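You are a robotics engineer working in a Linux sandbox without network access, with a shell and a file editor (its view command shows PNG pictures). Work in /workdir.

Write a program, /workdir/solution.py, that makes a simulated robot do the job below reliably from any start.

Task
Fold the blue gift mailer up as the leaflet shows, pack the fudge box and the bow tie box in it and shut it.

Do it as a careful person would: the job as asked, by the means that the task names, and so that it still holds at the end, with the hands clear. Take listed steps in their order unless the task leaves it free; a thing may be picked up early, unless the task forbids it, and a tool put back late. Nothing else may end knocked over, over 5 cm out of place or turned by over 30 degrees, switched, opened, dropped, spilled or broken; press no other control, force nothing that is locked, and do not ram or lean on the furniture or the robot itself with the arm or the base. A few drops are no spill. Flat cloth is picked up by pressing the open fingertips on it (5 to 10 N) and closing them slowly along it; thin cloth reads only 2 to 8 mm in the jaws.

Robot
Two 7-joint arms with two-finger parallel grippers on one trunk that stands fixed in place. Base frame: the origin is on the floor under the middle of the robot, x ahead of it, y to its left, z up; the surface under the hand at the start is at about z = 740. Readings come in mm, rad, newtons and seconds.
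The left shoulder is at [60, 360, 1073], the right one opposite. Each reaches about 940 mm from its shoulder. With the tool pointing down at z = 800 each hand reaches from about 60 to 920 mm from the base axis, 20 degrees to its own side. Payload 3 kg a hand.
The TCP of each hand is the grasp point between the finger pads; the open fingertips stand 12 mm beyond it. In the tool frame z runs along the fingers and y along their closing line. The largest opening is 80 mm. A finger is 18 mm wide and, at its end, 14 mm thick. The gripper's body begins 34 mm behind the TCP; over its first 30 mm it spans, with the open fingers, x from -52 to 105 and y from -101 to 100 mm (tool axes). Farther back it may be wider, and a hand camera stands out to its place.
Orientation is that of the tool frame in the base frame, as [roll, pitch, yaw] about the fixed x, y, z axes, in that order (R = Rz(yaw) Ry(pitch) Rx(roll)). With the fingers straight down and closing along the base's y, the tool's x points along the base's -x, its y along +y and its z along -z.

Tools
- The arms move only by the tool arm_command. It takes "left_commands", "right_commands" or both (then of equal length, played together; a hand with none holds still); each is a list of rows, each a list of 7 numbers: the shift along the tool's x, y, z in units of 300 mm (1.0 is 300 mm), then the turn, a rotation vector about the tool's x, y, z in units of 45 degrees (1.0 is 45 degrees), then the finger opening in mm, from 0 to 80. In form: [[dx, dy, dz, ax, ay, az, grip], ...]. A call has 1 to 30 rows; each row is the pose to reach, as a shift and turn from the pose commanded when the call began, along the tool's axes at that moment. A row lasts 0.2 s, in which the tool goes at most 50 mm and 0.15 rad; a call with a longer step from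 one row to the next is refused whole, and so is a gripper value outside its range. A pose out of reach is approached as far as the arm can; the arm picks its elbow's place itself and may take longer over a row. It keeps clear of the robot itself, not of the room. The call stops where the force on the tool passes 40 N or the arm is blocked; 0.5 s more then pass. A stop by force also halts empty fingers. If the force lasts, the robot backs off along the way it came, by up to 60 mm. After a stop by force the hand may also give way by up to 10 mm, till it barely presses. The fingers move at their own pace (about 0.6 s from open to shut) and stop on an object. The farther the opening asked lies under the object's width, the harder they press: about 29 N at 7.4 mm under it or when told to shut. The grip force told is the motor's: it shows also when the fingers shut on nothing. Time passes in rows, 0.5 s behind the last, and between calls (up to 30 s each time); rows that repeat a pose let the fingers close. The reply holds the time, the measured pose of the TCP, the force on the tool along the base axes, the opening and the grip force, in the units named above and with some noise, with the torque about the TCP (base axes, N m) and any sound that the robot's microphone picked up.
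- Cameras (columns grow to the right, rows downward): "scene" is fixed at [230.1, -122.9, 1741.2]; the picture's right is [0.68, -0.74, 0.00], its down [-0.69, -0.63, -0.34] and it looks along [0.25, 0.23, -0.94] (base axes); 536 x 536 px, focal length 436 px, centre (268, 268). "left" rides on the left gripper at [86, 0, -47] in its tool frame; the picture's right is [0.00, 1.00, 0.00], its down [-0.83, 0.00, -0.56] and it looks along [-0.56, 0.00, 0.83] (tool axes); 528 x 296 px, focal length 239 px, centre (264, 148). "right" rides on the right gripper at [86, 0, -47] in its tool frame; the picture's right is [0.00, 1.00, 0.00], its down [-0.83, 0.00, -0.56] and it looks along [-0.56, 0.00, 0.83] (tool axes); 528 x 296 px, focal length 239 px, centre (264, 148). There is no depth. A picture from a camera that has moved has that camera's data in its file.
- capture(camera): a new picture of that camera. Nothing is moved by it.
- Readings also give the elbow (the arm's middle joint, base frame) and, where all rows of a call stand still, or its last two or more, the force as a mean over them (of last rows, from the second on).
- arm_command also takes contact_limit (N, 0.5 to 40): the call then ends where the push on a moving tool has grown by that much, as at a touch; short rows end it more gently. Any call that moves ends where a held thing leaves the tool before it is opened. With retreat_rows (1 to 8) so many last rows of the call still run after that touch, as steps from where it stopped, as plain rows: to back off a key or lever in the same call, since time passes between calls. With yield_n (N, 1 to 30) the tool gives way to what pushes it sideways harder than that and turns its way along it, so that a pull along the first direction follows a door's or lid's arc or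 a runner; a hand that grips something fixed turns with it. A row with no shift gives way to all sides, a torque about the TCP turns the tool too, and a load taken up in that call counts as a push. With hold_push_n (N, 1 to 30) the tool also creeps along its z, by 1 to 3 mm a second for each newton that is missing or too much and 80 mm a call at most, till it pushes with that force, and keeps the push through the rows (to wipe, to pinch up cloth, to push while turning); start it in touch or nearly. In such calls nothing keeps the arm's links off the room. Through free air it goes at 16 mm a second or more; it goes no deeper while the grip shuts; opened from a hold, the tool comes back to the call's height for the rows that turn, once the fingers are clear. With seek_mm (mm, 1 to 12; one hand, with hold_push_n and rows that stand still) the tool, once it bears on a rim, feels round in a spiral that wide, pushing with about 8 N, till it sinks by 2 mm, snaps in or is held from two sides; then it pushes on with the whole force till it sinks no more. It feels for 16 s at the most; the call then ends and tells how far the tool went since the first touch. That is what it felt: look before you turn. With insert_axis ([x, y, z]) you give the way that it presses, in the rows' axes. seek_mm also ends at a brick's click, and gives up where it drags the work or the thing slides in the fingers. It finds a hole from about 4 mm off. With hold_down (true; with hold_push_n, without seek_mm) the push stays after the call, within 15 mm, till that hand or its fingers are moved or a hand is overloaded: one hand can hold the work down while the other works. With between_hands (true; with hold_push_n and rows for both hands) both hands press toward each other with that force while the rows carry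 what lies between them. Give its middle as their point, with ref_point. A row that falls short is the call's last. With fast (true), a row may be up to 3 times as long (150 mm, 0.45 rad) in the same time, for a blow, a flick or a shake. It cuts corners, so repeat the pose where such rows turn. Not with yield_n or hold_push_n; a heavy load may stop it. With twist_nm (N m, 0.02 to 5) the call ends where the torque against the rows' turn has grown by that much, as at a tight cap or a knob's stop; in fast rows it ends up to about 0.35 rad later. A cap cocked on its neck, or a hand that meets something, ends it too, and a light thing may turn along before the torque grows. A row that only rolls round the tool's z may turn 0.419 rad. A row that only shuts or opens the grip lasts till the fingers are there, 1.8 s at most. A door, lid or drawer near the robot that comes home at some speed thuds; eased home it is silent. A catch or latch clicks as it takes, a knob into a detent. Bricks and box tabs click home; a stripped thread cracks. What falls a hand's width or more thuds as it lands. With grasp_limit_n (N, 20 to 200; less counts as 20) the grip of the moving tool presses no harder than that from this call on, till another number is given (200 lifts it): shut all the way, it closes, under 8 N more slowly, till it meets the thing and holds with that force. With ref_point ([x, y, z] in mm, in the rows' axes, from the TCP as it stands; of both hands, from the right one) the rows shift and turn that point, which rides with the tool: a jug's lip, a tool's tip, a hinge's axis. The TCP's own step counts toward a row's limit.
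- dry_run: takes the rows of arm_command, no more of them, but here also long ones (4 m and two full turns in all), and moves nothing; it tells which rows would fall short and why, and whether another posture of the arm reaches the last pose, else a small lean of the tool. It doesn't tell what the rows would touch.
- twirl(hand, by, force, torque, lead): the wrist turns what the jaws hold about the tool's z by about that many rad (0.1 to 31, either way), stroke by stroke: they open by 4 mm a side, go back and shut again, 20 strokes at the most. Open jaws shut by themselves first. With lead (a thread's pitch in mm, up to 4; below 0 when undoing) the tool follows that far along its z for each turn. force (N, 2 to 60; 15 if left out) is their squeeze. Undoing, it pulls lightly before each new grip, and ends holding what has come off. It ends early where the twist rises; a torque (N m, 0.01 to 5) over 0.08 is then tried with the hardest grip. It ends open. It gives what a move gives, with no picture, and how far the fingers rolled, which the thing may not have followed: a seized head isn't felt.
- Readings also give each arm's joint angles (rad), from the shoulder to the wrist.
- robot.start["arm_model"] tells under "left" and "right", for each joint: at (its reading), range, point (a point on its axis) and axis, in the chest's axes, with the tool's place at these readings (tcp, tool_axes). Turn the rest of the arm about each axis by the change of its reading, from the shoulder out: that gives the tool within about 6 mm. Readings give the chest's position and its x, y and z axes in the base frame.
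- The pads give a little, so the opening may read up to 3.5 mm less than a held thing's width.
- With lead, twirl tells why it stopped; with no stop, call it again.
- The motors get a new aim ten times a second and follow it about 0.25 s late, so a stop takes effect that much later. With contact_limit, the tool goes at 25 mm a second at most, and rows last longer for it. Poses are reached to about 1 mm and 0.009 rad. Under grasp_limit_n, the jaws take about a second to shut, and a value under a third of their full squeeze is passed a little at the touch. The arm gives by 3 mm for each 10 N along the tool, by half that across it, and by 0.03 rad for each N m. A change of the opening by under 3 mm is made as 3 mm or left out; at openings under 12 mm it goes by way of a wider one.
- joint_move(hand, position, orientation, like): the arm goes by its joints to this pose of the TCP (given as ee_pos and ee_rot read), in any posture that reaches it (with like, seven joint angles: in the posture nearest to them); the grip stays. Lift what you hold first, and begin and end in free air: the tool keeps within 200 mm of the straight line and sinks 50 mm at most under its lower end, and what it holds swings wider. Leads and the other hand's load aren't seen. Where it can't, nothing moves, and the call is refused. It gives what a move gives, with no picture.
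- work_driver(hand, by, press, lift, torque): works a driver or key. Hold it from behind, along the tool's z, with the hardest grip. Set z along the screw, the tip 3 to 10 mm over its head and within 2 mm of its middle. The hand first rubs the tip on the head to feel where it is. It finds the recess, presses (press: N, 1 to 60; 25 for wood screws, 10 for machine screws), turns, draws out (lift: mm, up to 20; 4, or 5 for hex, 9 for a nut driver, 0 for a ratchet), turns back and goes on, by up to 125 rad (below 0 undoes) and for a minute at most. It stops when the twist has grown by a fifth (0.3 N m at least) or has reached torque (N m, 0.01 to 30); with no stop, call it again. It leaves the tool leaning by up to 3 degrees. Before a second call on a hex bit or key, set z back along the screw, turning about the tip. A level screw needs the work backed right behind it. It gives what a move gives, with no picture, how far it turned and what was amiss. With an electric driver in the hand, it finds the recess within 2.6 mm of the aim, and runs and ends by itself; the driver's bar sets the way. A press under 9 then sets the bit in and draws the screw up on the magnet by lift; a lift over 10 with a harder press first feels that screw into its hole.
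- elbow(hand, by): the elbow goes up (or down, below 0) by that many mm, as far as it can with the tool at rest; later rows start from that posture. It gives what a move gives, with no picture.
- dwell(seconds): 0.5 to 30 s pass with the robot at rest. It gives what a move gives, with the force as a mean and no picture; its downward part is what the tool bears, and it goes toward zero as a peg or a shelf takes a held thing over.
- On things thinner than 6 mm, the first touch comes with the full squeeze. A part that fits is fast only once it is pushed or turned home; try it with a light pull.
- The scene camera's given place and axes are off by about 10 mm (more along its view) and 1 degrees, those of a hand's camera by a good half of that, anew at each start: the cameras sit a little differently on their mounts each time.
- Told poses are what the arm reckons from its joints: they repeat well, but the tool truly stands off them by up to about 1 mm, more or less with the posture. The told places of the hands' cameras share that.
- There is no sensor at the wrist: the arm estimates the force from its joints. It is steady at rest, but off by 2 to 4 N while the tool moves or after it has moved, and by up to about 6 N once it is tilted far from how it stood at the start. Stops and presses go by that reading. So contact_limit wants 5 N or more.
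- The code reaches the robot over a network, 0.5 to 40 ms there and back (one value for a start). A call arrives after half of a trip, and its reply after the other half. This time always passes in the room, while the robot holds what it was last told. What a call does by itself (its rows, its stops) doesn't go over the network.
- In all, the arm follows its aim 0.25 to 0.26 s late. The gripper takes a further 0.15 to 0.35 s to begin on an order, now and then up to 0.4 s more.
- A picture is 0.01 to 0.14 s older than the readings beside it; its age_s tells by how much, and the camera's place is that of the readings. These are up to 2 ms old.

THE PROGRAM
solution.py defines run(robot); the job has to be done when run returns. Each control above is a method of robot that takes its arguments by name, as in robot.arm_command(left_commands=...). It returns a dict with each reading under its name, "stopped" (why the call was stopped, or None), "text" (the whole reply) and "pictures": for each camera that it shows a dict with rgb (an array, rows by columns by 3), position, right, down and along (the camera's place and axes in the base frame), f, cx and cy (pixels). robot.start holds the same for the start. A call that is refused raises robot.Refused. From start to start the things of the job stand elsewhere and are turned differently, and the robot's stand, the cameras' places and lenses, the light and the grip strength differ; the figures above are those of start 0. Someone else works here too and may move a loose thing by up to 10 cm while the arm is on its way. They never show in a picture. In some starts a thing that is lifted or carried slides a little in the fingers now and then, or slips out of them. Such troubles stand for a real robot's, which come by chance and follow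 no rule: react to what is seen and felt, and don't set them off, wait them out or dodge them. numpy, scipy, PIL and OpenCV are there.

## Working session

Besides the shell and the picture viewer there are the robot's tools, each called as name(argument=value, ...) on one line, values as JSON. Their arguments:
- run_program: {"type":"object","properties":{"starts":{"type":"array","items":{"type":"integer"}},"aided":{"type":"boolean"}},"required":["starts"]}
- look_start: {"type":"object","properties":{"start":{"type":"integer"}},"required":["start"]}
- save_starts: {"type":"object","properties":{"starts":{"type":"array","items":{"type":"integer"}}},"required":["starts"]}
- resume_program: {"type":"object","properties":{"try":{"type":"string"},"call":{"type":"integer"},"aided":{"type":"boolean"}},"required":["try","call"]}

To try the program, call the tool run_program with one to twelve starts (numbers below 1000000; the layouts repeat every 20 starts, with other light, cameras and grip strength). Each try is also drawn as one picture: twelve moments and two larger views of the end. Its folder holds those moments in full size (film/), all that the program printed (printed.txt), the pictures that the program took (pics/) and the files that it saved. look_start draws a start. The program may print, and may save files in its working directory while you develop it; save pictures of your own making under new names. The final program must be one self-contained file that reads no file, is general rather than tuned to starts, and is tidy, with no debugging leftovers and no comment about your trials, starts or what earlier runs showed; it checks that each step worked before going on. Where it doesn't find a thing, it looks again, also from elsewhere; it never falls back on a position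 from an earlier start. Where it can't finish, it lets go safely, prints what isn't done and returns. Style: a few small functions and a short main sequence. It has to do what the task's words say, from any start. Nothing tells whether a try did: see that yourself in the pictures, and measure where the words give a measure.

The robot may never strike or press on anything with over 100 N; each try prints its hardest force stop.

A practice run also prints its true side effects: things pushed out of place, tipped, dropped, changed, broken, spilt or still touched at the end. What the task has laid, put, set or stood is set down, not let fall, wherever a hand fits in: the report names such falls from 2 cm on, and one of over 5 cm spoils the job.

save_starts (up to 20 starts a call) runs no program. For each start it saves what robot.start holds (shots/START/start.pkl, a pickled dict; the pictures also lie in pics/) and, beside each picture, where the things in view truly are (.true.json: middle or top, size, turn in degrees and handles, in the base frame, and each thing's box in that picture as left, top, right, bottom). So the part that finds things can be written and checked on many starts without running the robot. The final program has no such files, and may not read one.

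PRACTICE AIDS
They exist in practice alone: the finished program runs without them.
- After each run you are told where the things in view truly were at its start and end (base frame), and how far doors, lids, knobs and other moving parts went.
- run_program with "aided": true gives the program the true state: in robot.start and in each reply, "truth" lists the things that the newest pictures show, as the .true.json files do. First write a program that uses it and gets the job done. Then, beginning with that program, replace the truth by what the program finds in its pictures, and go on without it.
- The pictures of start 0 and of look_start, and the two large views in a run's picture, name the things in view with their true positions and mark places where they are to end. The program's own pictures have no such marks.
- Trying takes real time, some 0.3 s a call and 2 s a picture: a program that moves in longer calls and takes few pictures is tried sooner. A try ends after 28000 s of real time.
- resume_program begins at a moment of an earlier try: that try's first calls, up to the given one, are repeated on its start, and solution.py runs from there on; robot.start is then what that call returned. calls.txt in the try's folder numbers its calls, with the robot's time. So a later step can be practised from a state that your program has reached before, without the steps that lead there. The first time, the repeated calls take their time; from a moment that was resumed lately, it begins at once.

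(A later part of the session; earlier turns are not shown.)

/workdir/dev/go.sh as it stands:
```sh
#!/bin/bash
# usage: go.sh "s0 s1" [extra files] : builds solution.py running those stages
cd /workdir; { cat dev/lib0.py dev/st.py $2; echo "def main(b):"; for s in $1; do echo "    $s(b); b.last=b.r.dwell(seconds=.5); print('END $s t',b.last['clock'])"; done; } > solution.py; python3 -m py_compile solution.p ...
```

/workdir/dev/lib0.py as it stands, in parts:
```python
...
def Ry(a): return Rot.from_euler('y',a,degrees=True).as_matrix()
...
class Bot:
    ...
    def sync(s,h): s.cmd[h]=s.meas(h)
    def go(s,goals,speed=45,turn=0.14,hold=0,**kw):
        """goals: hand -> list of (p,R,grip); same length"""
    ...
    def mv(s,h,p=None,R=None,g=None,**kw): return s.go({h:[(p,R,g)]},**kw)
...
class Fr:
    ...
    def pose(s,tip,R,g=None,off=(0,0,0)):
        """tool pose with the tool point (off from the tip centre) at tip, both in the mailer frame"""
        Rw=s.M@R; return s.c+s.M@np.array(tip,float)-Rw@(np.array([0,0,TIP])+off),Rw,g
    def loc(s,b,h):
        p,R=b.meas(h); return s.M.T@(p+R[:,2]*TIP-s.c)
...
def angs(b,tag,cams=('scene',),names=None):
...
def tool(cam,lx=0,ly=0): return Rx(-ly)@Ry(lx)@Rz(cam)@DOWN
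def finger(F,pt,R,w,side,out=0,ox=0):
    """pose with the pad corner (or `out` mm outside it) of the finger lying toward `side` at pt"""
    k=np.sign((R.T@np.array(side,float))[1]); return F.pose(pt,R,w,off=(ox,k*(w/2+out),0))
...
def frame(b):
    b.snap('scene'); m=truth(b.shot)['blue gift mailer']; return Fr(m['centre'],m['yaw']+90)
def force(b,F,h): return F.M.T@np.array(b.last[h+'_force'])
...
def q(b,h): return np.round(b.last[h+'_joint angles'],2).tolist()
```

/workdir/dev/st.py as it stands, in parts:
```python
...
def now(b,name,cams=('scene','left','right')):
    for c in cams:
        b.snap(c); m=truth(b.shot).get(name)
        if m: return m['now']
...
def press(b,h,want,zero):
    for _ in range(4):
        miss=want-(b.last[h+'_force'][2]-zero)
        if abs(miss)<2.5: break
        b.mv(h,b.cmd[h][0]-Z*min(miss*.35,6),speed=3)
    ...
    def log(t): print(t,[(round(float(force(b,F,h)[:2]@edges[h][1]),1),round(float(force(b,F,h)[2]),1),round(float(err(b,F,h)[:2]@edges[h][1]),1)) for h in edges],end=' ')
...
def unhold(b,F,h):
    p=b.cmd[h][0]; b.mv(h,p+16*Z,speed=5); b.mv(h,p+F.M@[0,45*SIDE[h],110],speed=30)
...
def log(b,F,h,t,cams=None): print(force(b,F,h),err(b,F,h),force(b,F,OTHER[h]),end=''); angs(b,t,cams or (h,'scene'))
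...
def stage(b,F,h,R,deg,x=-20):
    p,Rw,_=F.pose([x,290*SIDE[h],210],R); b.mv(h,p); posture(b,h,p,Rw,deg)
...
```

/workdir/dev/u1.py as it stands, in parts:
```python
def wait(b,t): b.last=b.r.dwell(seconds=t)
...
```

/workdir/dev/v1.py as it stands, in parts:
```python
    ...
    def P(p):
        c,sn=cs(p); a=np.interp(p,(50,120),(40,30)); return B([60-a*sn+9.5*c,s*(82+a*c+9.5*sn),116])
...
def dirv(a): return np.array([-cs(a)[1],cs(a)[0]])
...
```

```bash
cd /workdir; echo "== u1"; cat dev/u1.py | cut -c1-260; echo "== u6"; cat dev/u6.py | cut -c1-260
```

```text
== u1
def wait(b,t): b.last=b.r.dwell(seconds=t)
def hold2(b,F,h,x,y,w,R,want,ox,up=110):
    P=lambda z:F.pose([x,y,z],R,w,off=(ox,0,0))
    b.go({h:[P(up)]}); calm(b,h,.5); b.go({h:[P(14)]},speed=25); b.sync(h); zero=b.last[h+'_force'][2]
    b.go({h:[P(-1)]},speed=4); press(b,h,want,zero)
def lift(b,h,d): p=b.cmd[h][0]; b.mv(h,p+14*Z,speed=5); b.mv(h,p+d,speed=30)
WL=33
def wing_pose(F,fw=0,bw=0,l=0,w=0,a=68,r=24):
    c,s=cs(a); p=np.array([186,-82-r*c,1.5+r*s]); R=Rx(90-a)@Ry(WL)@DOWN
    for ang,x in ((l,119.4),(bw,56.6),(fw,-56.6)):
        Q=Ry(-ang); o=np.array([x,0,1.5]); p=o+Q@(p-o); R=Q@R
    return F.pose(p,R,w)
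def w1(b):
    park(b,'right'); park(b,'left')
    F=frame(b); stage(b,F,'right',tool(0),55,100); stage(b,F,'left',tool(-90,ly=23),65,100); h='right'; pad=padder(F,(186,-82),(0,-1),0); L=52
    b.go({h:[pad(L+8,90,80,3.5)]}); calm(b,h); hold(b,F,'left',186,70,60,22)
    at=lambda:(lambda d:np.array([-d[1],d[2]]))(F.M.T@(b.meas(h)[0]-pad(0,0,80,3.5)[0]))
    b.go({h:[pad(L+8,12,80,3.5)]},speed=25); b.sync(h); b.go({h:[pad(L+8,-2,80,3.5)]},speed=3); z0=at()[1]-1; over=6.5
    b.go({h:[pad(L+8,z0,80,3.5)]},speed=3); b.go({h:[pad(L-over,z0,80,3.5)]},speed=2); print(at(),end=''); log(b,F,h,'seat',(h,))
    P=lambda a:pad((L-over)*cs(a)[0],z0+(L-over*.45)*cs(a)[1],80,3.5)
    b.go({h:[P(a) for a in range(3,46,3)]},speed=6,hold=8); log(b,F,h,45,(h,))
    b.go({h:[P(a) for a in (40,35,30)]+[pad(L+8,L*cs(27)[1],80,3.5)]},speed=8); angs(b,'rel',(h,)); b.snap(h,'wingrel')
    b.go({h:[pad(L+6,4.4)]},speed=5); b.go({h:[pad(*arc(L,a,12)) for a in np.linspace(20,68,8)]},speed=6); log(b,F,h,68,(h,))
    c,s=cs(68); R=Rx(22)@Ry(WL)@DOWN; pt=np.array([186,-82-24*c-1.5*s,1.5+24*s-1.5*c])
    b.go({h:[finger(F,pt,R,w,(0,-1,0)) for w in (80,60,40,25,14,6)]+[wing_pose(F)]},speed=8,turn=.1,hold=3); print(b.last[h+'_width'],end=''); log(b,F,h,'pinch',(h,))
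    lift(b,'left',[-60,60,130]); F=frame(b)
    hold2(b,F,'left',-82,35,76,tool(0,lx=-12),18,9)
    b.go({h:[wing_pose(F,fw=a,bw=min(a*.45,7),l=min(a*.25,3)) for a in range(3,40,3)]},speed=15,hold=10); log(b,F,h,39,(h,'scene','left'))
    b.go({h:[wing_pose(F,fw=a) for a in range(35,16,-5)]},speed=20); lift(b,'left',[0,0,50]); b.go({h:[wing_pose(F,fw=a) for a in (12,8,4,0)]},speed=15); log(b,F,h,'down',(h,'scene','left'))
def w2(b):
    h='right'; F=frame(b); hold2(b,F,'left',22,40,76,tool(0),14,0,60); print(q(b,'left'),force(b,F,'left'))
    b.go({h:[wing_pose(F,bw=a,l=min(a*.4,6)) for a in range(4,45,4)]},speed=12,hold=10); log(b,F,h,44,(h,'scene','left'))
    b.go({h:[wing_pose(F,bw=a) for a in range(40,21,-4)]},speed=15); lift(b,'left',[0,60,110]); hold(b,F,'left',0,178,76,18)
    p,R=b.cmd[h]; b.mv(h,g=40,hold=3); b.mv(h,p-70*R[:,2],speed=20); angs(b,'w',(h,'scene','left'))
def f1(b):
    h='right'; F=frame(b); pad=padder(F,(-56.6,25),(-1,0),90); L=62.8
    print(psi(b,'left'),psi(b,'right'))
    b.go({h:[F.pose([100,-120,190],tool(0),80),pad(72,130)]}); calm(b,h)
    b.go({h:[pad(L+8,26)]},speed=25); b.sync(h); b.go({h:[pad(L+6,4.4)]},speed=5)
    b.go({h:[pad(*arc(L,a,10)) for a in np.linspace(12,75,10)]+[pad(*face_path(52,a,15)) for a in (90,100,110,120,130,139)]},speed=7); wait(b,4); log(b,F,h,138,(h,))
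    b.go({h:[pad(*face_path(52,a,15)) for a in (120,100,80)]+[pad(28,55),pad(38,100)]},speed=15); angs(b,'f1',(h,))
    b.go({h:[F.pose([0,-60,150],tool(90),80)]})
    pad=padder(F,(56.6,25),(1,0),90); L=228.9
    b.go({h:[pad(L,180)]}); calm(b,h); b.go({h:[pad(L,50)]},speed=25); b.sync(h)
    b.go({h:[pad(*arc(L,a,18)) for a in range(18,76,3)]},speed=15); log(b,F,h,75,(h,'scene'))
    b.go({h:[pad(*face_path(210,a,np.interp(a,(75,120),(15,0)))) for a in range(80,134,4)]},speed=20); wait(b,4); log(b,F,h,132,(h,'scene'))
    b.go({h:[pad(*face_path(210,a,0)) for a in range(125,64,-10)]+[pad(100,270,80,0)]},speed=30); angs(b,'f2',(h,'scene'))
    b.go({h:[F.pose([60,-220,270],tool(0),80)]}); unhold(b,F,'left'); angs(b,'f',('scene',))
def ball(F,pt,R,w,side,z=-6):
    k=np.sign((R.T@np.array(side,float))[1]); return F.pose(pt,R,w,off=(0,k*(w/2+6),z))
def earpt(s,e,phi,al,a,z=28,d=9.5):
    c,sn=cs(phi); m=a*sn-d*c; ca,sa=cs(al)
    return [e*(56.6+z*ca/sa-m/sa),s*(89.8+a*c+d*sn),z]
def grab_front(b,F,h,al=86):
    s=SIDE[h]; R=Ry(al-90)@tool(-90*s,ly=28*s); c,sn=cs(al)
    P=lambda r,w:F.pose([-56.6-r*c,(40+(r-44)*.53)*s,1.5+r*sn],R,w)
    stage(b,F,h,R,70); b.go({h:[P(130,50)]}); b.go({h:[P(43,50)]},speed=20); b.sync(h); b.go({h:[P(43,0)]},hold=3)
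    zero=b.last[h+'_force'][2]; w=b.last[h+'_width']; press(b,h,9,zero); print('front',w,force(b,F,h),psi(b,h),q(b,h))
def drop_front(b,F,h):
    p,R=b.cmd[h]; b.mv(h,p+3*Z,speed=3); b.mv(h,g=40,hold=2); b.mv(h,p-130*R[:,2],speed=25); stage(b,F,h,tool(0),55)
def ears(b,F,h,fw=86,bw=73):
    s=SIDE[h]; R=tool(90*s,ly=60*s); B=lambda pt,w=80:ball(F,pt,R,w,(1,0,0))
    stage(b,F,h,R,0); b.go({h:[B([-82,185*s,70])]}); print(psi(b,h),q(b,h))
    b.go({h:[B([-82,128*s,28])]},speed=20); b.sync(h)
    b.go({h:[B(earpt(s,-1,p,fw,np.interp(p,(60,130),(38,28)))) for p in range(0,141,10)]},speed=8); wait(b,4); log(b,F,h,'F',(h,OTHER[h]))
    b.go({h:[B(earpt(s,-1,p,fw,30)) for p in (110,80)]+[B([-30,165*s,40]),B([90,165*s,40]),B([90,128*s,28])]},speed=25); angs(b,'',(h,OTHER[h]))
    b.go({h:[B(earpt(s,1,p,np.interp(p,(0,30,90,135),(bw,bw+10,bw,bw-14)),np.interp(p,(50,120),(38,25))),np.interp(p,(30,90),(80,30))) for p in range(0,141,10)]},speed=8); wait(b,4); log(b,F,h,'B',(h,OTHER[h]))
    b.go({h:[B(earpt(s,1,p,bw,28),30) for p in (110,80)]+[B([20,170*s,50],30)]},speed=30); stage(b,F,h,tool(0),55); angs(b,'',('scene',OTHER[h]))
def e1(b): F=frame(b); grab_front(b,F,'left'); F=frame(b); ears(b,F,'right'); drop_front(b,F,'left')
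def e2(b): F=frame(b); grab_front(b,F,'right'); F=frame(b); ears(b,F,'left'); drop_front(b,F,'right')
== u6
def nudge(b,F,h,to=86):
    s=SIDE[h]; R=tool(0)
    P=lambda a,r=210:F.pose([56.6+r*cs(a)[0]+1.5,40*s,1.5+r*cs(a)[1]],R,40,off=(9,0,0))
    b.go({h:[F.pose([170,170*s,260],R,40),P(57,250),P(57)]}); b.sync(h)
    b.go({h:[P(a) for a in (66,76,to,70)]},speed=25); b.go({h:[P(68,260),F.pose([0,220*s,260],R,80)]})
def rs(b,h='right'):
    F=frame(b); grab_front(b,F,OTHER[h],81 if h=='right' else 88); F=frame(b)
    if h=='right': nudge(b,F,h)
    side_up(b,F,h)
def up(b): b.grip['left']=0; side_up(b,frame(b),'right')
def v1(b,h='right'):
    o=OTHER[h]; b.grip[o]=0; F=frame(b); drop_front(b,F,o); F=frame(b); grab_flap(b,F,o,76.5); swing(b,F,o,76.5,86); bear(b,o,10); b.F=F; side_up(b,frame(b),h); swing(b,F,o,86,92); bear(b,o,10)
def roll(b,F,h,x=-22):
    s=SIDE[h]; S=lambda k:straddle(F,s,x,*k)
    K=np.array([(190,85,240,56),(140,112,196,62),(88,118,138,48),(62,104,108,40),(54,87,96,42),(54,62,95.5,36),(62,42,95.5,28),(72,33,95.5,26)],float)
    b.go({h:[S(K[0]+(0,65,0,65)),S(K[0])]},speed=30); b.sync(h)
    for i in range(1,len(K)):
        b.go({h:[S(k) for k in np.linspace(K[i-1],K[i],4)[1:]]},speed=8 if i>2 else 15,turn=.08)
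        if i>3: log(b,F,h,i,(h,'scene'))
    b.go({h:[F.pose([x,88.5*s,28],tool(0),15)]},speed=3,hold=2)
def rc(b,h='right'):
    o=OTHER[h]; F=frame(b); b.grip[o]=0; b.mv(h,g=7,hold=3); print(b.last[h+'_width'],b.last[h+'_grasp_force'],end=''); log(b,F,h,'g7',(h,'scene'))
    drop_flap(b,F,o); F=frame(b); angs(b,'',('scene',)); grab_front(b,F,o,81); tilt_front(b,F,o,10); log(b,F,h,'tilt',(h,'scene'))
    ok=palm(b,F,h,26)
    if not ok: b.mv(h,g=12,hold=2); ok=b.last.get('heard') or palm(b,F,h,31)
    leave(b,F,h); drop_front(b,F,o); angs(b,'out',('scene',))
MUTE={'lwt','lbe','lfe','liw','llw'}
def v1(b,h='right'):
    o=OTHER[h]; b.grip[o]=0; F=frame(b); drop_front(b,F,o); F=frame(b); grab_flap(b,F,o,76.5); side_up(b,frame(b),h)
def roll(b,F,h,x=-18):
    s=SIDE[h]; S=lambda k:straddle(F,s,x,*k)
    K=np.array([(190,85,240,56),(140,112,196,62),(88,118,138,48),(62,104,108,40),(54,87,96,42),(54,62,95.5,36),(62,42,95.5,28),(72,33,95.5,26)],float)
    b.go({h:[S(K[0]+(0,65,0,65)),S(K[0])]},speed=30); b.sync(h)
    for i in range(1,len(K)):
        b.go({h:[S(k) for k in np.linspace(K[i-1],K[i],4)[1:]]},speed=8 if i>2 else 15,turn=.08)
        if i>1: log(b,F,h,i,(h,'scene'))
        if i==4 and h=='right': swing(b,F,OTHER[h],76.5,93)
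    b.go({h:[F.pose([x,88.5*s,28],tool(0),15)]},speed=3,hold=2)
def rr(b,h='right'): b.zero=getattr(b,'zero',np.zeros(3)); b.grip[OTHER[h]]=0; roll(b,frame(b),h)
def clamp(b,F,h,g,x=-18):
    b.go({h:[F.pose([x,89.8*SIDE[h],27],tool(0),g)]},speed=3,hold=3); print(b.last[h+'_width'],b.last[h+'_grasp_force'],end=''); log(b,F,h,'clamp',(h,'scene'))
def palm(b,F,h,most=28):
    for i in range(9):
        b.mv(h,b.cmd[h][0]-2.5*Z,speed=1.5,hold=1); heard=b.last.get('heard')
        if b.last[h+'_force'][2]>12: print(b.last[h+'_width'],end=''); log(b,F,h,'',(h,'scene'))
        if heard or b.last[h+'_force'][2]>most: break
    return heard
def rc(b,h='right'):
    o=OTHER[h]; F=frame(b); b.grip[o]=0; clamp(b,F,h,8.5)
    drop_flap(b,F,o); F=frame(b); angs(b,'',('scene',)); grab_front(b,F,o,81); tilt_front(b,F,o,10); log(b,F,h,'tilt',(h,'scene'))
    ok=palm(b,F,h,29)
    if not ok: b.mv(h,g=12,hold=2); ok=b.last.get('heard'); log(b,F,h,'12',(h,'scene'))
    if not ok: raise Halt()
    leave(b,F,h); drop_front(b,F,o); angs(b,'out',('scene',))
def lr(b): rr(b,'left')
def push(b,h,n,g=None,rows=12):
    g=b.grip[h] if g is None else g
    b.last=b.r.arm_command(**{h+'_commands':[[0,0,0,0,0,0,g]]*rows},hold_push_n=n); b.grip[h]=g; b.sync(h)
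    if b.last['stopped']: print('STOP',b.last['stopped'][:100])
    return b.last.get('heard')
def rc(b,h='right'):
    o=OTHER[h]; F=frame(b); b.grip[o]=0; clamp(b,F,h,6.7)
    drop_flap(b,F,o); F=frame(b); print(b.last[h+'_grasp_force'],end=''); angs(b,'',('scene',)); grab_front(b,F,o,81); tilt_front(b,F,o,10); log(b,F,h,'tilt',(h,'scene'))
    ok=push(b,h,28); print(ok,F.loc(b,h),b.last[h+'_width'],b.last[h+'_grasp_force'],end=''); log(b,F,h,'push',(h,'scene'))
    if not ok: ok=push(b,h,28,9.8); print(ok,b.last[h+"_width"],b.last[h+"_grasp_force"],end=""); log(b,F,h,'12',(h,'scene'))
    if not ok: raise Halt()
    leave(b,F,h); drop_front(b,F,o); angs(b,'out',('scene',))
def lc(b,h='left'):
    F=frame(b); b.grip['right']=0; b.grip[h]=10; ok=push(b,h,25); print(ok,F.loc(b,h),end=''); log(b,F,h,'push',(h,'scene'))
    if not ok: raise Halt()
    leave(b,F,h); drop_front(b,F,'right'); angs(b,'out',('scene',))
def ls(b): MUTE.clear(); MUTE.update({'rwt','rbe','rfe','riw','row','rlw'}); rs(b,'left')
def rock(b,h,n,deg=3):
    rows=[[0,0,0,0,deg*k/45,0,b.grip[h]] for k in (.33,.67,1,.67,.33,0,-.33,-.67,-1,-.67,-.33,0,0,0)]
    b.last=b.r.arm_command(**{h+'_commands':rows},hold_push_n=n,ref_point=[0,0,-34]); b.sync(h)
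    if b.last['stopped']: print('STOP',b.last['stopped'][:100])
    return b.last.get('heard')
def home(b,F,h):
    ok=push(b,h,26)
    for i in range(3):
        if ok: break
        ok=rock(b,h,26)
    print(ok,i,F.loc(b,h),end=''); log(b,F,h,'home',(h,'scene'))
    if not ok: raise Halt()
    b.mv(h,b.cmd[h][0]+.5*Z,g=20,hold=3); b.mv(h,b.cmd[h][0]+90*Z,speed=20); stage(b,F,h,tool(0),55); drop_front(b,F,OTHER[h]); angs(b,'out',('scene',))
def rc(b,h='right'):
    o=OTHER[h]; F=frame(b); b.grip[o]=0; clamp(b,F,h,6.7)
    drop_flap(b,F,o); F=frame(b); grab_front(b,F,o,81); tilt_front(b,F,o,10); log(b,F,h,'tilt',(h,'scene')); home(b,F,h)
def lc(b,h='left'): F=frame(b); b.grip['right']=0; clamp(b,F,h,6.7); home(b,F,h)
def xx(b,h='right'):
    F=frame(b); b.grip['left']=0; b.mv(h,b.cmd[h][0]+.5*Z,g=20,hold=3); print(b.last[h+'_force']); b.mv(h,b.cmd[h][0]+90*Z,speed=20); stage(b,F,h,tool(0),55); drop_front(b,F,OTHER[h]); angs(b,'out',('scene',))
```

```bash
cd /workdir; python3 - <<'E'
import ast,collections
files=['lib0','st','u1','u2','u3','u4','u5','u6','v1']
last={}
for f in files:
    src=open(f'dev/{f}.py').read()
    for n in ast.parse(src).body:
        if isinstance(n,ast.FunctionDef): last[n.name]=(f,ast.get_source_segment(src,n),n)
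seen=set()
def walk(n):
    if n in seen or n not in last: return
    seen.add(n)
    for x in ast.walk(last[n][2]):
        if isinstance(x,ast.Name): walk(x.id)
for s in 'w1 w2 f1 f2 e1 e2 nudge sq v1 rr rc ls lr lc g1 g2 g3'.split(): walk(s)
for n in seen:
    pass
for f in ['u2','u3','u4','u5']:
    for n,(ff,src,_) in last.items():
        if ff==f and n in seen: print(src)
E
```

```text
def sq(b):
    F=frame(b); raise_edges(b,F,{'left':((0,163),(0,1),60,0),'right':((0,-163),(0,-1),60,0)},[list(range(3,49,3))+[48]*8]); angs(b,'sq',('scene','left','right'))
def ramp(L,a,d,beta):
    c,s=cs(a); cb,sb=cs(beta)
    if a>90-beta: return (L-d)*c+1.5*s,1.5+(L-d)*s-1.5*c,80,beta
    return L*c+1.5*s-d*sb,max(1.5+L*s-1.5*c-d*cb,14*sb+2),80,beta
def side_up(b,F,h,x=-12):
    s=SIDE[h]; pad=padder(F,(x,93.3*s),(0,s),0)
    b.go({h:[pad(145,90,80,28)]}); b.go({h:[pad(138,9,80,28)]},speed=15); b.sync(h)
    for A in ([*range(7,26,3),*range(28,45,4)],[*range(48,71,4),*range(75,103,5)]):
        b.go({h:[pad(*ramp(124,a,np.interp(a,(7,30),(9,16)),np.interp(a,(45,90),(28,15)))) for a in A]},speed=10); log(b,F,h,A[-1],(h,'scene'))
    wait(b,2); b.go({h:[pad(95,100),pad(110,150)]},speed=45); angs(b,'up',(h,'scene'))
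def tilt_front(b,F,h,by):
    p,R=b.cmd[h]; o=F.c+F.M@[-56.6,0,1.5]; Q=F.M@Ry(by)@F.M.T; b.mv(h,o+Q@(p-o),Q@R,turn=.03)
def straddle(F,s,x,ay,az,by,bz):
    w=np.sqrt((by-ay)**2+(az-bz)**2-36)-6; ly=np.degrees(np.arctan2(az-bz,by-ay)-np.arctan2(6,w+6))
    return ball(F,[x,s*ay,az],tool(0,ly=ly*s),min(w,80),(0,-s,0))
def flap_pose(F,h,al,r=RF,w=0):
    s=SIDE[h]; c,sn=cs(al); return F.pose([56.6+r*c,(35+(r-RF)*.47)*s,1.5+r*sn],Ry(90-al)@tool(-90*s,ly=25*s),w)
def swing(b,F,h,a0,a1):
    p,R=b.cmd[h]; o=F.c+F.M@[56.6,0,1.5]; Qs=[F.M@Ry(-a)@F.M.T for a in np.linspace(0,a1-a0,int(abs(a1-a0)/3)+2)[1:]]
    b.go({h:[(o+Q@(p-o),Q@R,None) for Q in Qs]},speed=12); print('swing',F.M.T@(b.last[h+'_force']-b.zero),end=' '); angs(b,a1)
def bear(b,h,want=8):
    for _ in range(8):
        miss=want-(b.last[h+'_force'][2]-b.zero[2])
        if miss<1.5: break
        b.mv(h,b.cmd[h][0]-Z*min(.35*miss,2.5),speed=2,hold=1)
    print('bear',b.last[h+'_force']-b.zero,_)
def w2(b):
    h='right'; F=frame(b); hold2(b,F,'left',15,40,76,tool(0),14,0,60)
    b.go({h:[wing_pose(F,bw=a,l=min(a*.4,6)) for a in range(4,57,4)]},speed=12); log(b,F,h,56,(h,))
    b.go({h:[wing_pose(F,bw=56,l=6,a=a) for a in range(62,-7,-6)]},speed=12,turn=.1); wait(b,3); log(b,F,h,'flat',(h,'scene')); print(q(b,h),psi(b,h))
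    b.go({h:[wing_pose(F,bw=a,l=0,a=5) for a in (50,44,38)]},speed=20)
    b.mv(h,g=30,hold=2); b.go({h:[wing_pose(F,bw=38,a=5,r=75,w=30)]},speed=20); angs(b,'w',('scene','left'))
    b.mv(h,b.cmd[h][0]+F.M@[-30,-60,100]); stage(b,F,h,tool(0),55,100); lift(b,'left',[0,60,110]); F=frame(b); stage(b,F,'left',tool(-90,ly=23),65,0); hold(b,F,'left',0,178,76,16); angs(b,'w',('scene',))
def f1(b):
    h='right'; F=frame(b); pad=padder(F,(56.6,25),(1,0),90); L=228.9
    b.go({h:[F.pose([150,-120,220],tool(0),80),pad(L,200)]}); calm(b,h); b.go({h:[pad(L-10,80)]},speed=25); b.sync(h)
    b.go({h:[pad(*arc(L,a,18)) for a in range(27,76,3)]},speed=15)
    b.go({h:[pad(*face_path(210,a,np.interp(a,(75,120),(15,0)))) for a in [*range(80,145,4),147]]},speed=20); wait(b,4); log(b,F,h,151,(h,'scene'))
    b.mv(h,b.cmd[h][0]+140*Z,speed=140,fast=True,hold=1); angs(b,'f1',(h,'scene'))
    b.go({h:[F.pose([0,-40,290],tool(90),40),F.pose([-130,0,200],tool(0),40)]})
def e2(b): e1(b,'left')
def grab_flap(b,F,h,al,want=10):
    P=lambda r,w:flap_pose(F,h,al,r,w); R=tool(-90*SIDE[h],ly=25*SIDE[h])
    stage(b,F,h,R,55,60); b.go({h:[F.pose([70,190*SIDE[h],290],R,60),P(260,60)]}); b.go({h:[P(RF,60)]},speed=20); b.sync(h); b.go({h:[P(RF,0)]},hold=3)
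    print('flap',b.last[h+'_width'],psi(b,h),q(b,h)); b.zero=np.array(b.last[h+'_force']); bear(b,h,want)
def f2(b):
    h='right'; F=frame(b); L=62.8; R=tool(0,lx=-15)
    def pad(u,z,*_): return F.pose([-56.6-u,0,max(z,6.7)],R,40,off=(-9,0,0))
    b.go({h:[pad(L+8,100)]}); calm(b,h); b.go({h:[pad(L+8,26)]},speed=25); b.sync(h); b.go({h:[pad(L+4,7)]},speed=5)
    b.go({h:[pad(*arc(L,a,10)) for a in np.linspace(14,75,10)]},speed=7); log(b,F,h,75,(h,))
    b.go({h:[pad(*face_path(52,a,15)) for a in (90,100,110,120,130,140)]},speed=7); log(b,F,h,140,(h,))
    for a in (144,):
        b.go({h:[pad(*face_path(52,a,15))]},speed=3); log(b,F,h,a,(h,))
        if np.linalg.norm(force(b,F,h))>9: break
    wait(b,4)
    b.go({h:[pad(*face_path(52,a,15)) for a in (125,100,80)]+[pad(28,55),pad(38,100)]},speed=25); angs(b,'f2',(h,))
    b.go({h:[F.pose([-60,-220,230],tool(0),80)]}); unhold(b,F,'left'); angs(b,'f',('scene',))
def drop_flap(b,F,h):
    p,R=b.cmd[h]; b.mv(h,p+3*Z,speed=3); b.mv(h,g=50,hold=2); b.mv(h,p-70*R[:,2],speed=25); b.go({h:[F.pose([70,200*SIDE[h],290],tool(-90*SIDE[h],ly=25*SIDE[h]))]}); stage(b,F,h,tool(0),55,40)
def ang(b,n): return now(b,'blue gift mailer '+n) if 0 else now(b,n)
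def ears(b,F,h,fw,bw):
    s=SIDE[h]; R=tool(90*s,ly=60*s); B=lambda pt,w=80:ball(F,pt,R,w,(1,0,0))
    stage(b,F,h,R,0); b.go({h:[B([-82,185*s,70])]})
    b.go({h:[B([-82,128*s,28])]},speed=20); b.sync(h)
    b.go({h:[B(earpt(s,-1,p,fw,np.interp(p,(60,130),(38,28)))) for p in [*range(0,131,10),135]]},speed=8); wait(b,4); log(b,F,h,'F',(h,))
    b.go({h:[B(earpt(s,-1,p,fw,30)) for p in (110,80)]+[B([-30,165*s,40]),B([88,165*s,40]),B([88,128*s,26])]},speed=25)
    P=lambda p,w:B(earpt(s,1,p,82,np.interp(p,(50,120),(38,28)),z=26),w)
    b.go({h:[P(p,np.interp(p,(20,90),(80,34))) for p in range(0,91,10)]+[P(100,w) for w in (26,18,10,4)]},speed=6,hold=2); log(b,F,h,'B',(h,))
    b.go({h:[P(p,4) for p in (110,120,130,135)]},speed=8); wait(b,4); log(b,F,h,'B',(h,))
    b.go({h:[P(p,4) for p in (110,80)]+[B([20,170*s,50],4)]},speed=30); stage(b,F,h,tool(0),55); angs(b,'',('scene',))
def e1(b,h='right'): F=frame(b); grab_front(b,F,OTHER[h],83); F=frame(b); ears(b,F,h,83,0); drop_front(b,F,OTHER[h])
```

```bash
cd /workdir
ls runs/079_start12 runs/079_start12/film; ls runs/079_start12/pics | tail -5; grep -n "RF=" dev/*.py
```

```text
runs/079_start12:
calls.txt
film
film.png
pics
printed.txt
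solution.py

runs/079_start12/film:
00_458s.png
01_487s.png
02_507s.png
03_510s.png
04_534s.png
05_554s.png
06_555s.png
07_569s.png
08_582s.png
09_586s.png
10_596s.png
11_612s.png
495_scene.png
496_right.json
496_right.png
505_scene.json
505_scene.png
dev/u3.py:1:RF=207
```

View /workdir/runs/079_start12/film/11_612s.png

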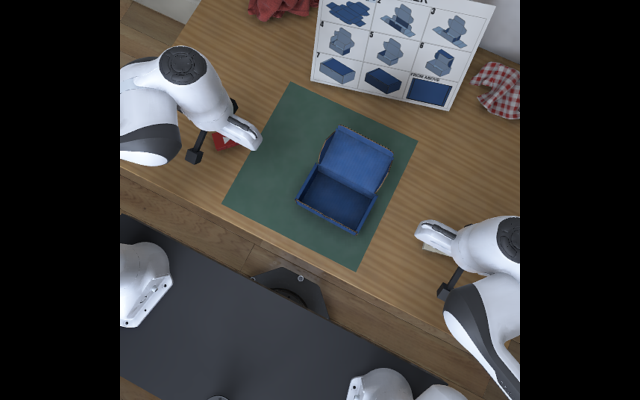

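```bash
cd /workdir; cat > dev/v2.py <<'E'
def top_hold(b,F,h,want=13):
    s=SIDE[h]; R=tool(90*s,ly=75*s); P=lambda y,z:F.pose([-8,y*s,z],R,44,off=(-9,0,0))
    stage(b,F,h,R,0); b.go({h:[P(150,95),P(91.3,76)]},speed=30); b.sync(h); zero=b.last[h+'_force'][2]
    b.go({h:[P(91.3,64)]},speed=3); press(b,h,want,zero); print('top',F.loc(b,h),force(b,F,h),q(b,h))
def behind(F,l,r=94):
    t=np.interp(l,(0,60),(20,0)); n=dirv(l-90)
    p=O+r*dirv(l)+1.5*n if l>-t else O+109.4*dirv(l)+1.5*dirv(-t-90)-(109.4-r)*dirv(-t)
    return F.pose([p[0],-5,p[1]],tool(0,lx=t),50,off=(9,0,0))
def cup(F,l,f,c=30,w=48):
    C=O+109.4*dirv(l); pf=C+c*dirv(l+f)+1.5*dirv(l+f-90); d=pf-C-1.5*dirv(l-90); u=-dirv(l)
    pr=pf-d+u*(d@u+np.sqrt(w*w-d@d+(d@u)**2)); th=np.degrees(np.arctan2(*(pr-pf)[::-1])); m=(pr+pf)/2
    return F.pose([m[0],-18,m[1]],Ry(-th)@tool(90),w)
def c1(b,h='right'):
    F=frame(b); top_hold(b,F,'left'); F=frame(b)
    b.go({h:[F.pose([175,-170,230],tool(0,lx=20),50),F.pose([185,-5,215],tool(0,lx=20),50),F.pose([168,-5,112],tool(0,lx=20),50)]}); b.sync(h)
    for A in (range(-55,-9,9),range(0,21,10),(25,30),(35,40),(50,60),(70,78)):
        b.go({h:[behind(F,l) for l in A]},speed=10); log(b,F,h,A[-1],('scene',h))
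    wait(b,3); b.go({h:[behind(F,l) for l in (60,45,30)]+[F.pose([20,-5,200],tool(0),48)]},speed=25); angs(b,'',('scene',h))
def c2(b,h='right'):
    F=frame(b); l0=now(b,'lid'); f0=now(b,'tuck flap'); p,R,w=cup(F,l0,f0)
    b.go({h:[(p+50*Z,R,w),(p+5*Z,R,w)]}); b.sync(h)
    for a in ((max(l0,50),80),(max(l0,52),100),(max(l0,55),117),(61,116),(68,111)):
        b.go({h:[cup(F,*a)]},speed=5,turn=.05); log(b,F,h,a,('scene',h))
    def on(l,t):
        p=O+72*dirv(l)+1.5*dirv(l-90); return finger(F,[p[0],-18,p[1]],Ry(-t)@tool(90),60,(1,0,0))
    for a in ((74,10),(82,2),(87,-4),(90,-4),(93,-4)):
        b.go({h:[on(*a)]},speed=4,turn=.05); log(b,F,h,a,('scene',h))
    wait(b,4); b.mv(h,b.cmd[h][0]+100*Z,speed=20); angs(b,'',('scene',h)); stage(b,F,h,tool(0),55); unhold(b,F,'left'); wait(b,10); angs(b,'',('scene',))
E
grep -o "'[a-z ]*flap'\|\"[a-z ]*flap\"\|\"[a-z ]*lid\"" -h shots/12/pics/*.true.json | sort | uniq; dev/go.sh "c1 c2" "$(cat dev/B) dev/v1.py dev/v2.py"
```

```text
(no output)
```

resume_program(try="079_start12", call=458, aided=true)

```text
start 12: the program ran to its end; ended at 677 s after 76 calls; force stops 0; side effects: none; picture: runs/080_start12/film.png
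truly, at the start (base frame, mm): blue gift mailer middle [453.0, 1.0, 741.0], turned -92.0 degrees; fudge box middle [481.0, -343.0, 749.0], turned 102.0 degrees; blue gift mailer inside top [457.0, 1.0, 743.0], turned -92.0 degrees; bow tie box middle [493.0, 328.0, 749.0], turned 135.0 degrees; blue gift mailer left inner wall middle [459.0, 195.0, 741.0], turned to 0.0 degrees (shut 90.0, open 0.0); blue gift mailer left back ear middle [543.0, 114.0, 741.0], turned to 0.0 degrees (shut 90.0, open 0.0); blue gift mailer left wall top middle [458.0, 161.0, 741.0], turned to 0.0 degrees (shut 90.0, open 0.0); blue gift mailer left outer wall middle [457.0, 126.0, 741.0], turned to -0.0 degrees (shut 90.0, open 0.0); blue gift mailer right inner wall middle [448.0, -193.0, 741.0], turned to 0.0 degrees (shut 90.0, open 0.0); blue gift mailer left lid wing middle [631.0, 101.0, 741.0], turned to 0.0 degrees (shut 90.0, open 0.0); blue gift mailer right lid wing middle [625.0, -109.0, 741.0], turned to 0.0 degrees (shut 90.0, open 0.0); blue gift mailer right back ear middle [537.0, -116.0, 741.0], turned to 0.0 degrees (shut 90.0, open 0.0); blue gift mailer right wall top middle [449.0, -159.0, 741.0], turned to 0.0 degrees (shut 90.0, open 0.0); blue gift mailer right outer wall middle [450.0, -124.0, 741.0], turned to -0.0 degrees (shut 90.0, open 0.0); blue gift mailer left front ear middle [370.0, 118.0, 741.0], turned to -0.0 degrees (shut 90.0, open 0.0); blue gift mailer back wall middle [541.0, -1.0, 741.0], turned to -0.0 degrees (shut 90.0, open 0.0)
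truly, at the end (base frame, mm): blue gift mailer middle [459.0, -24.0, 741.0], turned -92.0 degrees; fudge box middle [481.0, -343.0, 749.0], turned 102.0 degrees; bow tie box middle [493.0, 328.0, 749.0], turned 135.0 degrees; blue gift mailer left wall top middle [462.0, 66.0, 805.0], turned to 90.4 degrees (shut 90.0, open 0.0); blue gift mailer left lid wing middle [463.0, 58.0, 779.0], turned to 89.0 degrees (shut 90.0, open 0.0); blue gift mailer left outer wall middle [462.0, 69.0, 773.0], turned to 89.6 degrees (shut 90.0, open 0.0); blue gift mailer left inner wall middle [462.0, 62.0, 773.0], turned to 88.9 degrees (shut 90.0, open 0.0); blue gift mailer lid middle [459.0, -24.0, 802.0], turned to 91.2 degrees (shut 90.0, open 0.0); blue gift mailer front wall middle [402.0, -22.0, 773.0], turned to 89.2 degrees (shut 90.0, open 0.0); blue gift mailer back wall middle [515.0, -26.0, 773.0], turned to 91.1 degrees (shut 90.0, open 0.0); blue gift mailer right wall top middle [456.0, -114.0, 805.0], turned to 88.8 degrees (shut 90.0, open 0.0); blue gift mailer right lid wing middle [457.0, -107.0, 779.0], turned to 89.1 degrees (shut 90.0, open 0.0); blue gift mailer right outer wall middle [456.0, -118.0, 773.0], turned to 89.6 degrees (shut 90.0, open 0.0); blue gift mailer right inner wall middle [456.0, -111.0, 774.0], turned to 90.6 degrees (shut 90.0, open 0.0)
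truly, parts that move: blue gift mailer left inner wall turns from 90 (shut) to 0 (open) degrees: 0 at the start, 0 to 89 on the way, 88.9 at the end; blue gift mailer left back ear turns from 90 (shut) to 0 (open) degrees: 0 at the start, 0 to 89.5 on the way, 89.5 at the end; blue gift mailer left wall top turns from 90 (shut) to 0 (open) degrees: 0 at the start, 0 to 90.4 on the way, 90.4 at the end; blue gift mailer left outer wall turns from 90 (shut) to 0 (open) degrees: -0 at the start, -0 to 89.6 on the way, 89.6 at the end; blue gift mailer right inner wall turns from 90 (shut) to 0 (open) degrees: 0 at the start, 0 to 90.6 on the way, 90.6 at the end; blue gift mailer left lid wing turns from 90 (shut) to 0 (open) degrees: 0 at the start, 0 to 148.9 on the way, 89 at the end; blue gift mailer right lid wing turns from 90 (shut) to 0 (open) degrees: 0 at the start, 0 to 147.7 on the way, 89.1 at the end; blue gift mailer right back ear turns from 90 (shut) to 0 (open) degrees: 0 at the start, 0 to 0 on the way, 0 at the end
top [-6.5 88.7 74.1] [ 1.3  1.4 14.7] [0.0, 0.54, 0.26, 2.39, 1.67, 1.16, 0.22]
[1.1 1.6 0.5] [ 0.8 -0.5  0.1] [ 1.7 -1.4 16.4]-10 ([459.0, -24.0, 742.0], -92.0, 0) bw=91 fw=89 llw=86 l=-13 rlw=85 tf=62
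[0.5 1.9 0.8] [ 0.4 -0.8 -0.3] [ 1.1 -3.3 15.3]20 ([459.0, -24.0, 741.0], -92.0, 0) bw=91 fw=89 llw=86 l=17 rlw=85 tf=62
[-0.   1.1 -0.7] [ 0.3 -0.9 -0.6] [ 0.9 -2.8 15.5]30 ([459.0, -24.0, 741.0], -92.0, 0) bw=91 fw=89 llw=86 l=27 tf=62
[0.4 1.8 0.8] [ 0.1 -0.9 -0.4] [ 0.8 -3.  15.6]40 ([459.0, -24.0, 741.0], -92.0, 0) bw=91 fw=89 llw=87 l=37 tf=62
[0.2 0.8 3. ] [ 0.5 -0.6  0.2] [ 2.6 -1.6 15.5]60 ([459.0, -24.0, 741.0], -92.0, 0) bw=91 fw=89 llw=88 l=58 tf=62
[0.3 1.4 1.7] [ 0.4 -0.3  0.1] [ 2.6 -1.7 15.4]78 ([459.0, -24.0, 741.0], -92.0, 0) bw=91 fw=89 llw=89 l=76 tf=62
 ([459.0, -24.0, 741.0], -92.0, 0) bw=91 fw=89 llw=88 l=39 tf=62
END c1 t 636.7
[-1.6  1.4  1.3] [-0.1  0.1  0.8] [ 1.7  0.4 16.9](50, 80) ([459.0, -24.0, 741.0], -92.0, 0) bw=91 fw=89 llw=88 l=50 rlw=88 tf=84
[-3.7  0.6  2. ] [0.2 0.3 0.8] [ 1.1  0.  16.2](52, 100) ([459.0, -24.0, 741.0], -92.0, 0) bw=90 fw=89 llw=88 l=53 rlw=88 tf=103
[-4.8  0.4  2.2] [-0.1  0.3  1.3] [ 1.7  0.3 16.7](55, 117) ([459.0, -24.0, 741.0], -92.0, 0) bw=88 fw=89 llw=88 l=58 rlw=88 tf=118
[-2.6 -0.3  2.1] [-0.4  0.3  0.8] [ 1.4  0.1 16. ](61, 116) ([459.0, -24.0, 741.0], -92.0, 0) bw=88 fw=89 llw=88 l=63 rlw=88 tf=116
[-2.8  1.   2.1] [-0.7  0.6  0.9] [ 0.6  0.8 15.7](68, 111) ([459.0, -24.0, 741.0], -92.0, 0) bw=90 fw=89 llw=88 l=68 rlw=88 tf=113
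[2.2 1.3 1.6] [0.6 0.2 0.7] [ 1.6  0.5 15.4](74, 10) ([459.0, -24.0, 741.0], -92.0, 0) bw=91 fw=89 llw=89 l=71 rlw=89 tf=103
[-0.6  1.4  2.7] [ 0.4 -0.2  0.6] [ 1.7  0.3 15.7](82, 2) ([459.0, -24.0, 741.0], -92.0, 0) bw=91 fw=89 llw=89 l=80 rlw=89 tf=98
[-0.7  1.3  2.7] [0.5 0.  0.7] [ 1.7  0.5 15.5](87, -4) ([459.0, -24.0, 741.0], -92.0, 0) bw=91 fw=89 llw=89 l=85 rlw=89 tf=94
[-0.5  0.8  3.5] [0.5 0.  1.5] [ 1.7  0.5 15.5](90, -4) ([459.0, -24.0, 741.0], -92.0, 0) bw=91 fw=89 llw=89 l=88 rlw=89 tf=92
[ 0.3 -0.5  4.1] [ 0.3 -0.1  2. ] [ 1.6  0.4 15.2](93, -4) ([459.0, -24.0, 741.0], -92.0, 0) bw=91 fw=89 llw=89 l=91 rlw=89 tf=88
 ([459.0, -24.0, 741.0], -92.0, 0) bw=91 fw=89 llw=89 l=91 rlw=89 tf=88
 ([459.0, -24.0, 741.0], -92.0, 0) bw=91 fw=89 llw=89 l=91 rlw=89 tf=88
END c2 t 676.7
```

```bash
cd /workdir
python3 - <<'E'
import pickle,json,glob,numpy as np
np.set_printoptions(precision=2,suppress=True,linewidth=200)
for i in range(20):
    s=pickle.load(open(f'shots/{i}/start.pkl','rb')); P=s['pictures']; T={}
    for f in glob.glob(f'shots/{i}/**/*.true.json',recursive=True):
        d=json.load(open(f))
        for t in (d if isinstance(d,list) else d.get('things',[])): T[t['name']]=t
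    o=[(n[:5],[int(v) for v in t.get('centre',t.get('top',[]))],int(t.get('yaw',0))) for n,t in sorted(T.items()) if not n.startswith('blue gift mailer ')]
    print(i,np.round(P['scene']['position']).astype(int),round(P['scene']['f']),round(P['left']['f']),o)
print(T['fudge box'],T['blue gift mailer']); print(s.keys()); print(P['scene'].keys())
E
```

```text
0 [ 230 -123 1741] 436 239 [('blue ', [477, -78, 741], -117), ('bow t', [506, 366, 749], -104), ('fudge', [532, -311, 749], -83)]
1 [ 317 -138 1801] 500 239 [('blue ', [513, -3, 741], -106), ('bow t', [548, 296, 749], 93), ('fudge', [547, -395, 749], 120)]
2 [ 414 -319 1782] 481 239 [('blue ', [488, 8, 741], -117), ('bow t', [455, 265, 749], -144), ('fudge', [451, -329, 749], 45)]
3 [ 165 -123 1817] 470 239 [('blue ', [424, -82, 741], -76), ('bow t', [388, 256, 749], 179), ('fudge', [415, -450, 749], 57)]
4 [ 194 -267 1753] 458 239 [('blue ', [419, -171, 741], -58), ('bow t', [418, 235, 749], 73), ('fudge', [389, -419, 749], 160), ('gift ', [879, -55, 873], -94)]
5 [ 264 -199 1789] 502 239 [('blue ', [440, -50, 741], -79), ('bow t', [454, 330, 749], -56), ('fudge', [471, -379, 749], 122), ('gift ', [907, 16, 873], -94)]
6 [ 275  -91 1815] 506 239 [('blue ', [523, 156, 741], -112), ('bow t', [500, 455, 749], -113), ('fudge', [493, -289, 749], -62)]
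7 [ 265 -105 1766] 491 239 [('blue ', [519, 3, 741], -81), ('bow t', [505, 345, 749], -176), ('fudge', [550, -272, 749], -144)]
8 [ 105  -26 1737] 449 239 [('blue ', [428, -54, 741], -89), ('bow t', [427, 271, 749], 61), ('fudge', [421, -389, 749], 80)]
9 [ 543   75 1778] 520 239 [('blue ', [628, -5, 741], -156), ('bow t', [634, 264, 749], 26), ('fudge', [601, -362, 749], -154)]
10 [ 231   50 1780] 493 239 [('blue ', [468, 47, 741], -85), ('bow t', [503, 340, 749], -101), ('fudge', [472, -365, 749], -118), ('gift ', [921, -37, 873], -88)]
11 [ 186 -347 2111] 631 239 [('blue ', [427, -53, 741], -96), ('bow t', [430, 345, 749], -179), ('fudge', [455, -409, 749], 88), ('gift ', [854, 18, 873], -85)]
12 [ 245  -89 1797] 514 239 [('blue ', [453, 1, 741], -92), ('bow t', [493, 328, 749], 135), ('fudge', [481, -343, 749], 102)]
13 [ 268 -239 1738] 460 239 [('blue ', [464, -21, 741], -126), ('bow t', [484, 348, 749], -133), ('fudge', [513, -327, 749], 113)]
14 [ 146 -186 1778] 472 239 [('blue ', [426, -29, 741], -110), ('bow t', [388, 252, 749], -155), ('fudge', [396, -361, 749], -150)]
15 [ 330  159 1769] 381 239 [('blue ', [443, -29, 741], -111), ('bow t', [479, 362, 749], 79), ('fudge', [507, -274, 749], 2)]
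16 [ 417    4 1814] 461 239 [('blue ', [539, 74, 741], -78), ('bow t', [541, 413, 749], 114), ('fudge', [486, -300, 749], 15)]
17 [ 503 -104 1790] 490 239 [('blue ', [572, -14, 741], -75), ('bow t', [611, 401, 749], -5), ('fudge', [664, -316, 749], 167)]
18 [ 173  153 1784] 517 239 [('blue ', [440, -21, 741], -94), ('bow t', [396, 322, 749], -176), ('fudge', [455, -371, 749], -1)]
19 [ 326 -158 1802] 430 239 [('blue ', [457, 39, 741], -105), ('bow t', [407, 399, 749], 77), ('fudge', [448, -346, 749], 135)]
{'name': 'fudge box', 'centre': [448.0, -346.0, 749.0], 'size': [110.0, 45.0, 18.0], 'yaw': 135.0, 'tilt': 0, 'foot_top_z': [740.0, 758.0]} {'name': 'blue gift mailer', 'centre': [457.0, 39.0, 741.0], 'size': [186.0, 113.0, 3.0], 'yaw': -105.0, 'tilt': 0, 'foot_top_z': [740.0, 743.0], 'box': [0, 0, 144, 119]}
dict_keys(['stopped', 'text', 'clock', 'left_ee_pos', 'left_ee_rot', 'left_force', 'left_ft_torque', 'left_width', 'left_grasp_force', 'left_joint angles', 'left_elbow', 'right_ee_pos', 'right_ee_rot', 'right_force', 'right_ft_torque', 'right_width', 'right_grasp_force', 'right_joint angles', 'right_elbow', 'chest position', 'chest axes', 'pictures', 'arm_model'])
dict_keys(['position', 'right', 'down', 'along', 'f', 'cx', 'cy', 'age_s', 'rgb'])
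```

```bash
cd /workdir; cat mont.py; ls shots/0 shots/0/pics; python3 mont.py /tmp/m.png 5 0.55 0 $(for i in $(seq 0 19); do ls shots/$i/pics/*scene.png; done)
```

```text
import sys
from PIL import Image
# usage: mont.py out cols scale rot files...
out,cols,sc,rot=sys.argv[1],int(sys.argv[2]),float(sys.argv[3]),int(sys.argv[4])
ims=[Image.open(f).convert('RGB').rotate(rot) for f in sys.argv[5:]]
ims=[i.resize((int(i.width*sc),int(i.height*sc)),Image.LANCZOS) for i in ims]
w=max(i.width for i in ims);h=max(i.height for i in ims)
W=Image.new('RGB',(w*cols,h*((len(ims)+cols-1)//cols)))
for k,i in enumerate(ims): W.paste(i,(w*(k%cols),h*(k//cols)))
W.save(out)
shots/0:
pics
start.pkl

shots/0/pics:
000_left.json
000_left.png
000_left.true.json
000_right.json
000_right.png
000_right.true.json
000_scene.json
000_scene.png
000_scene.true.json
```

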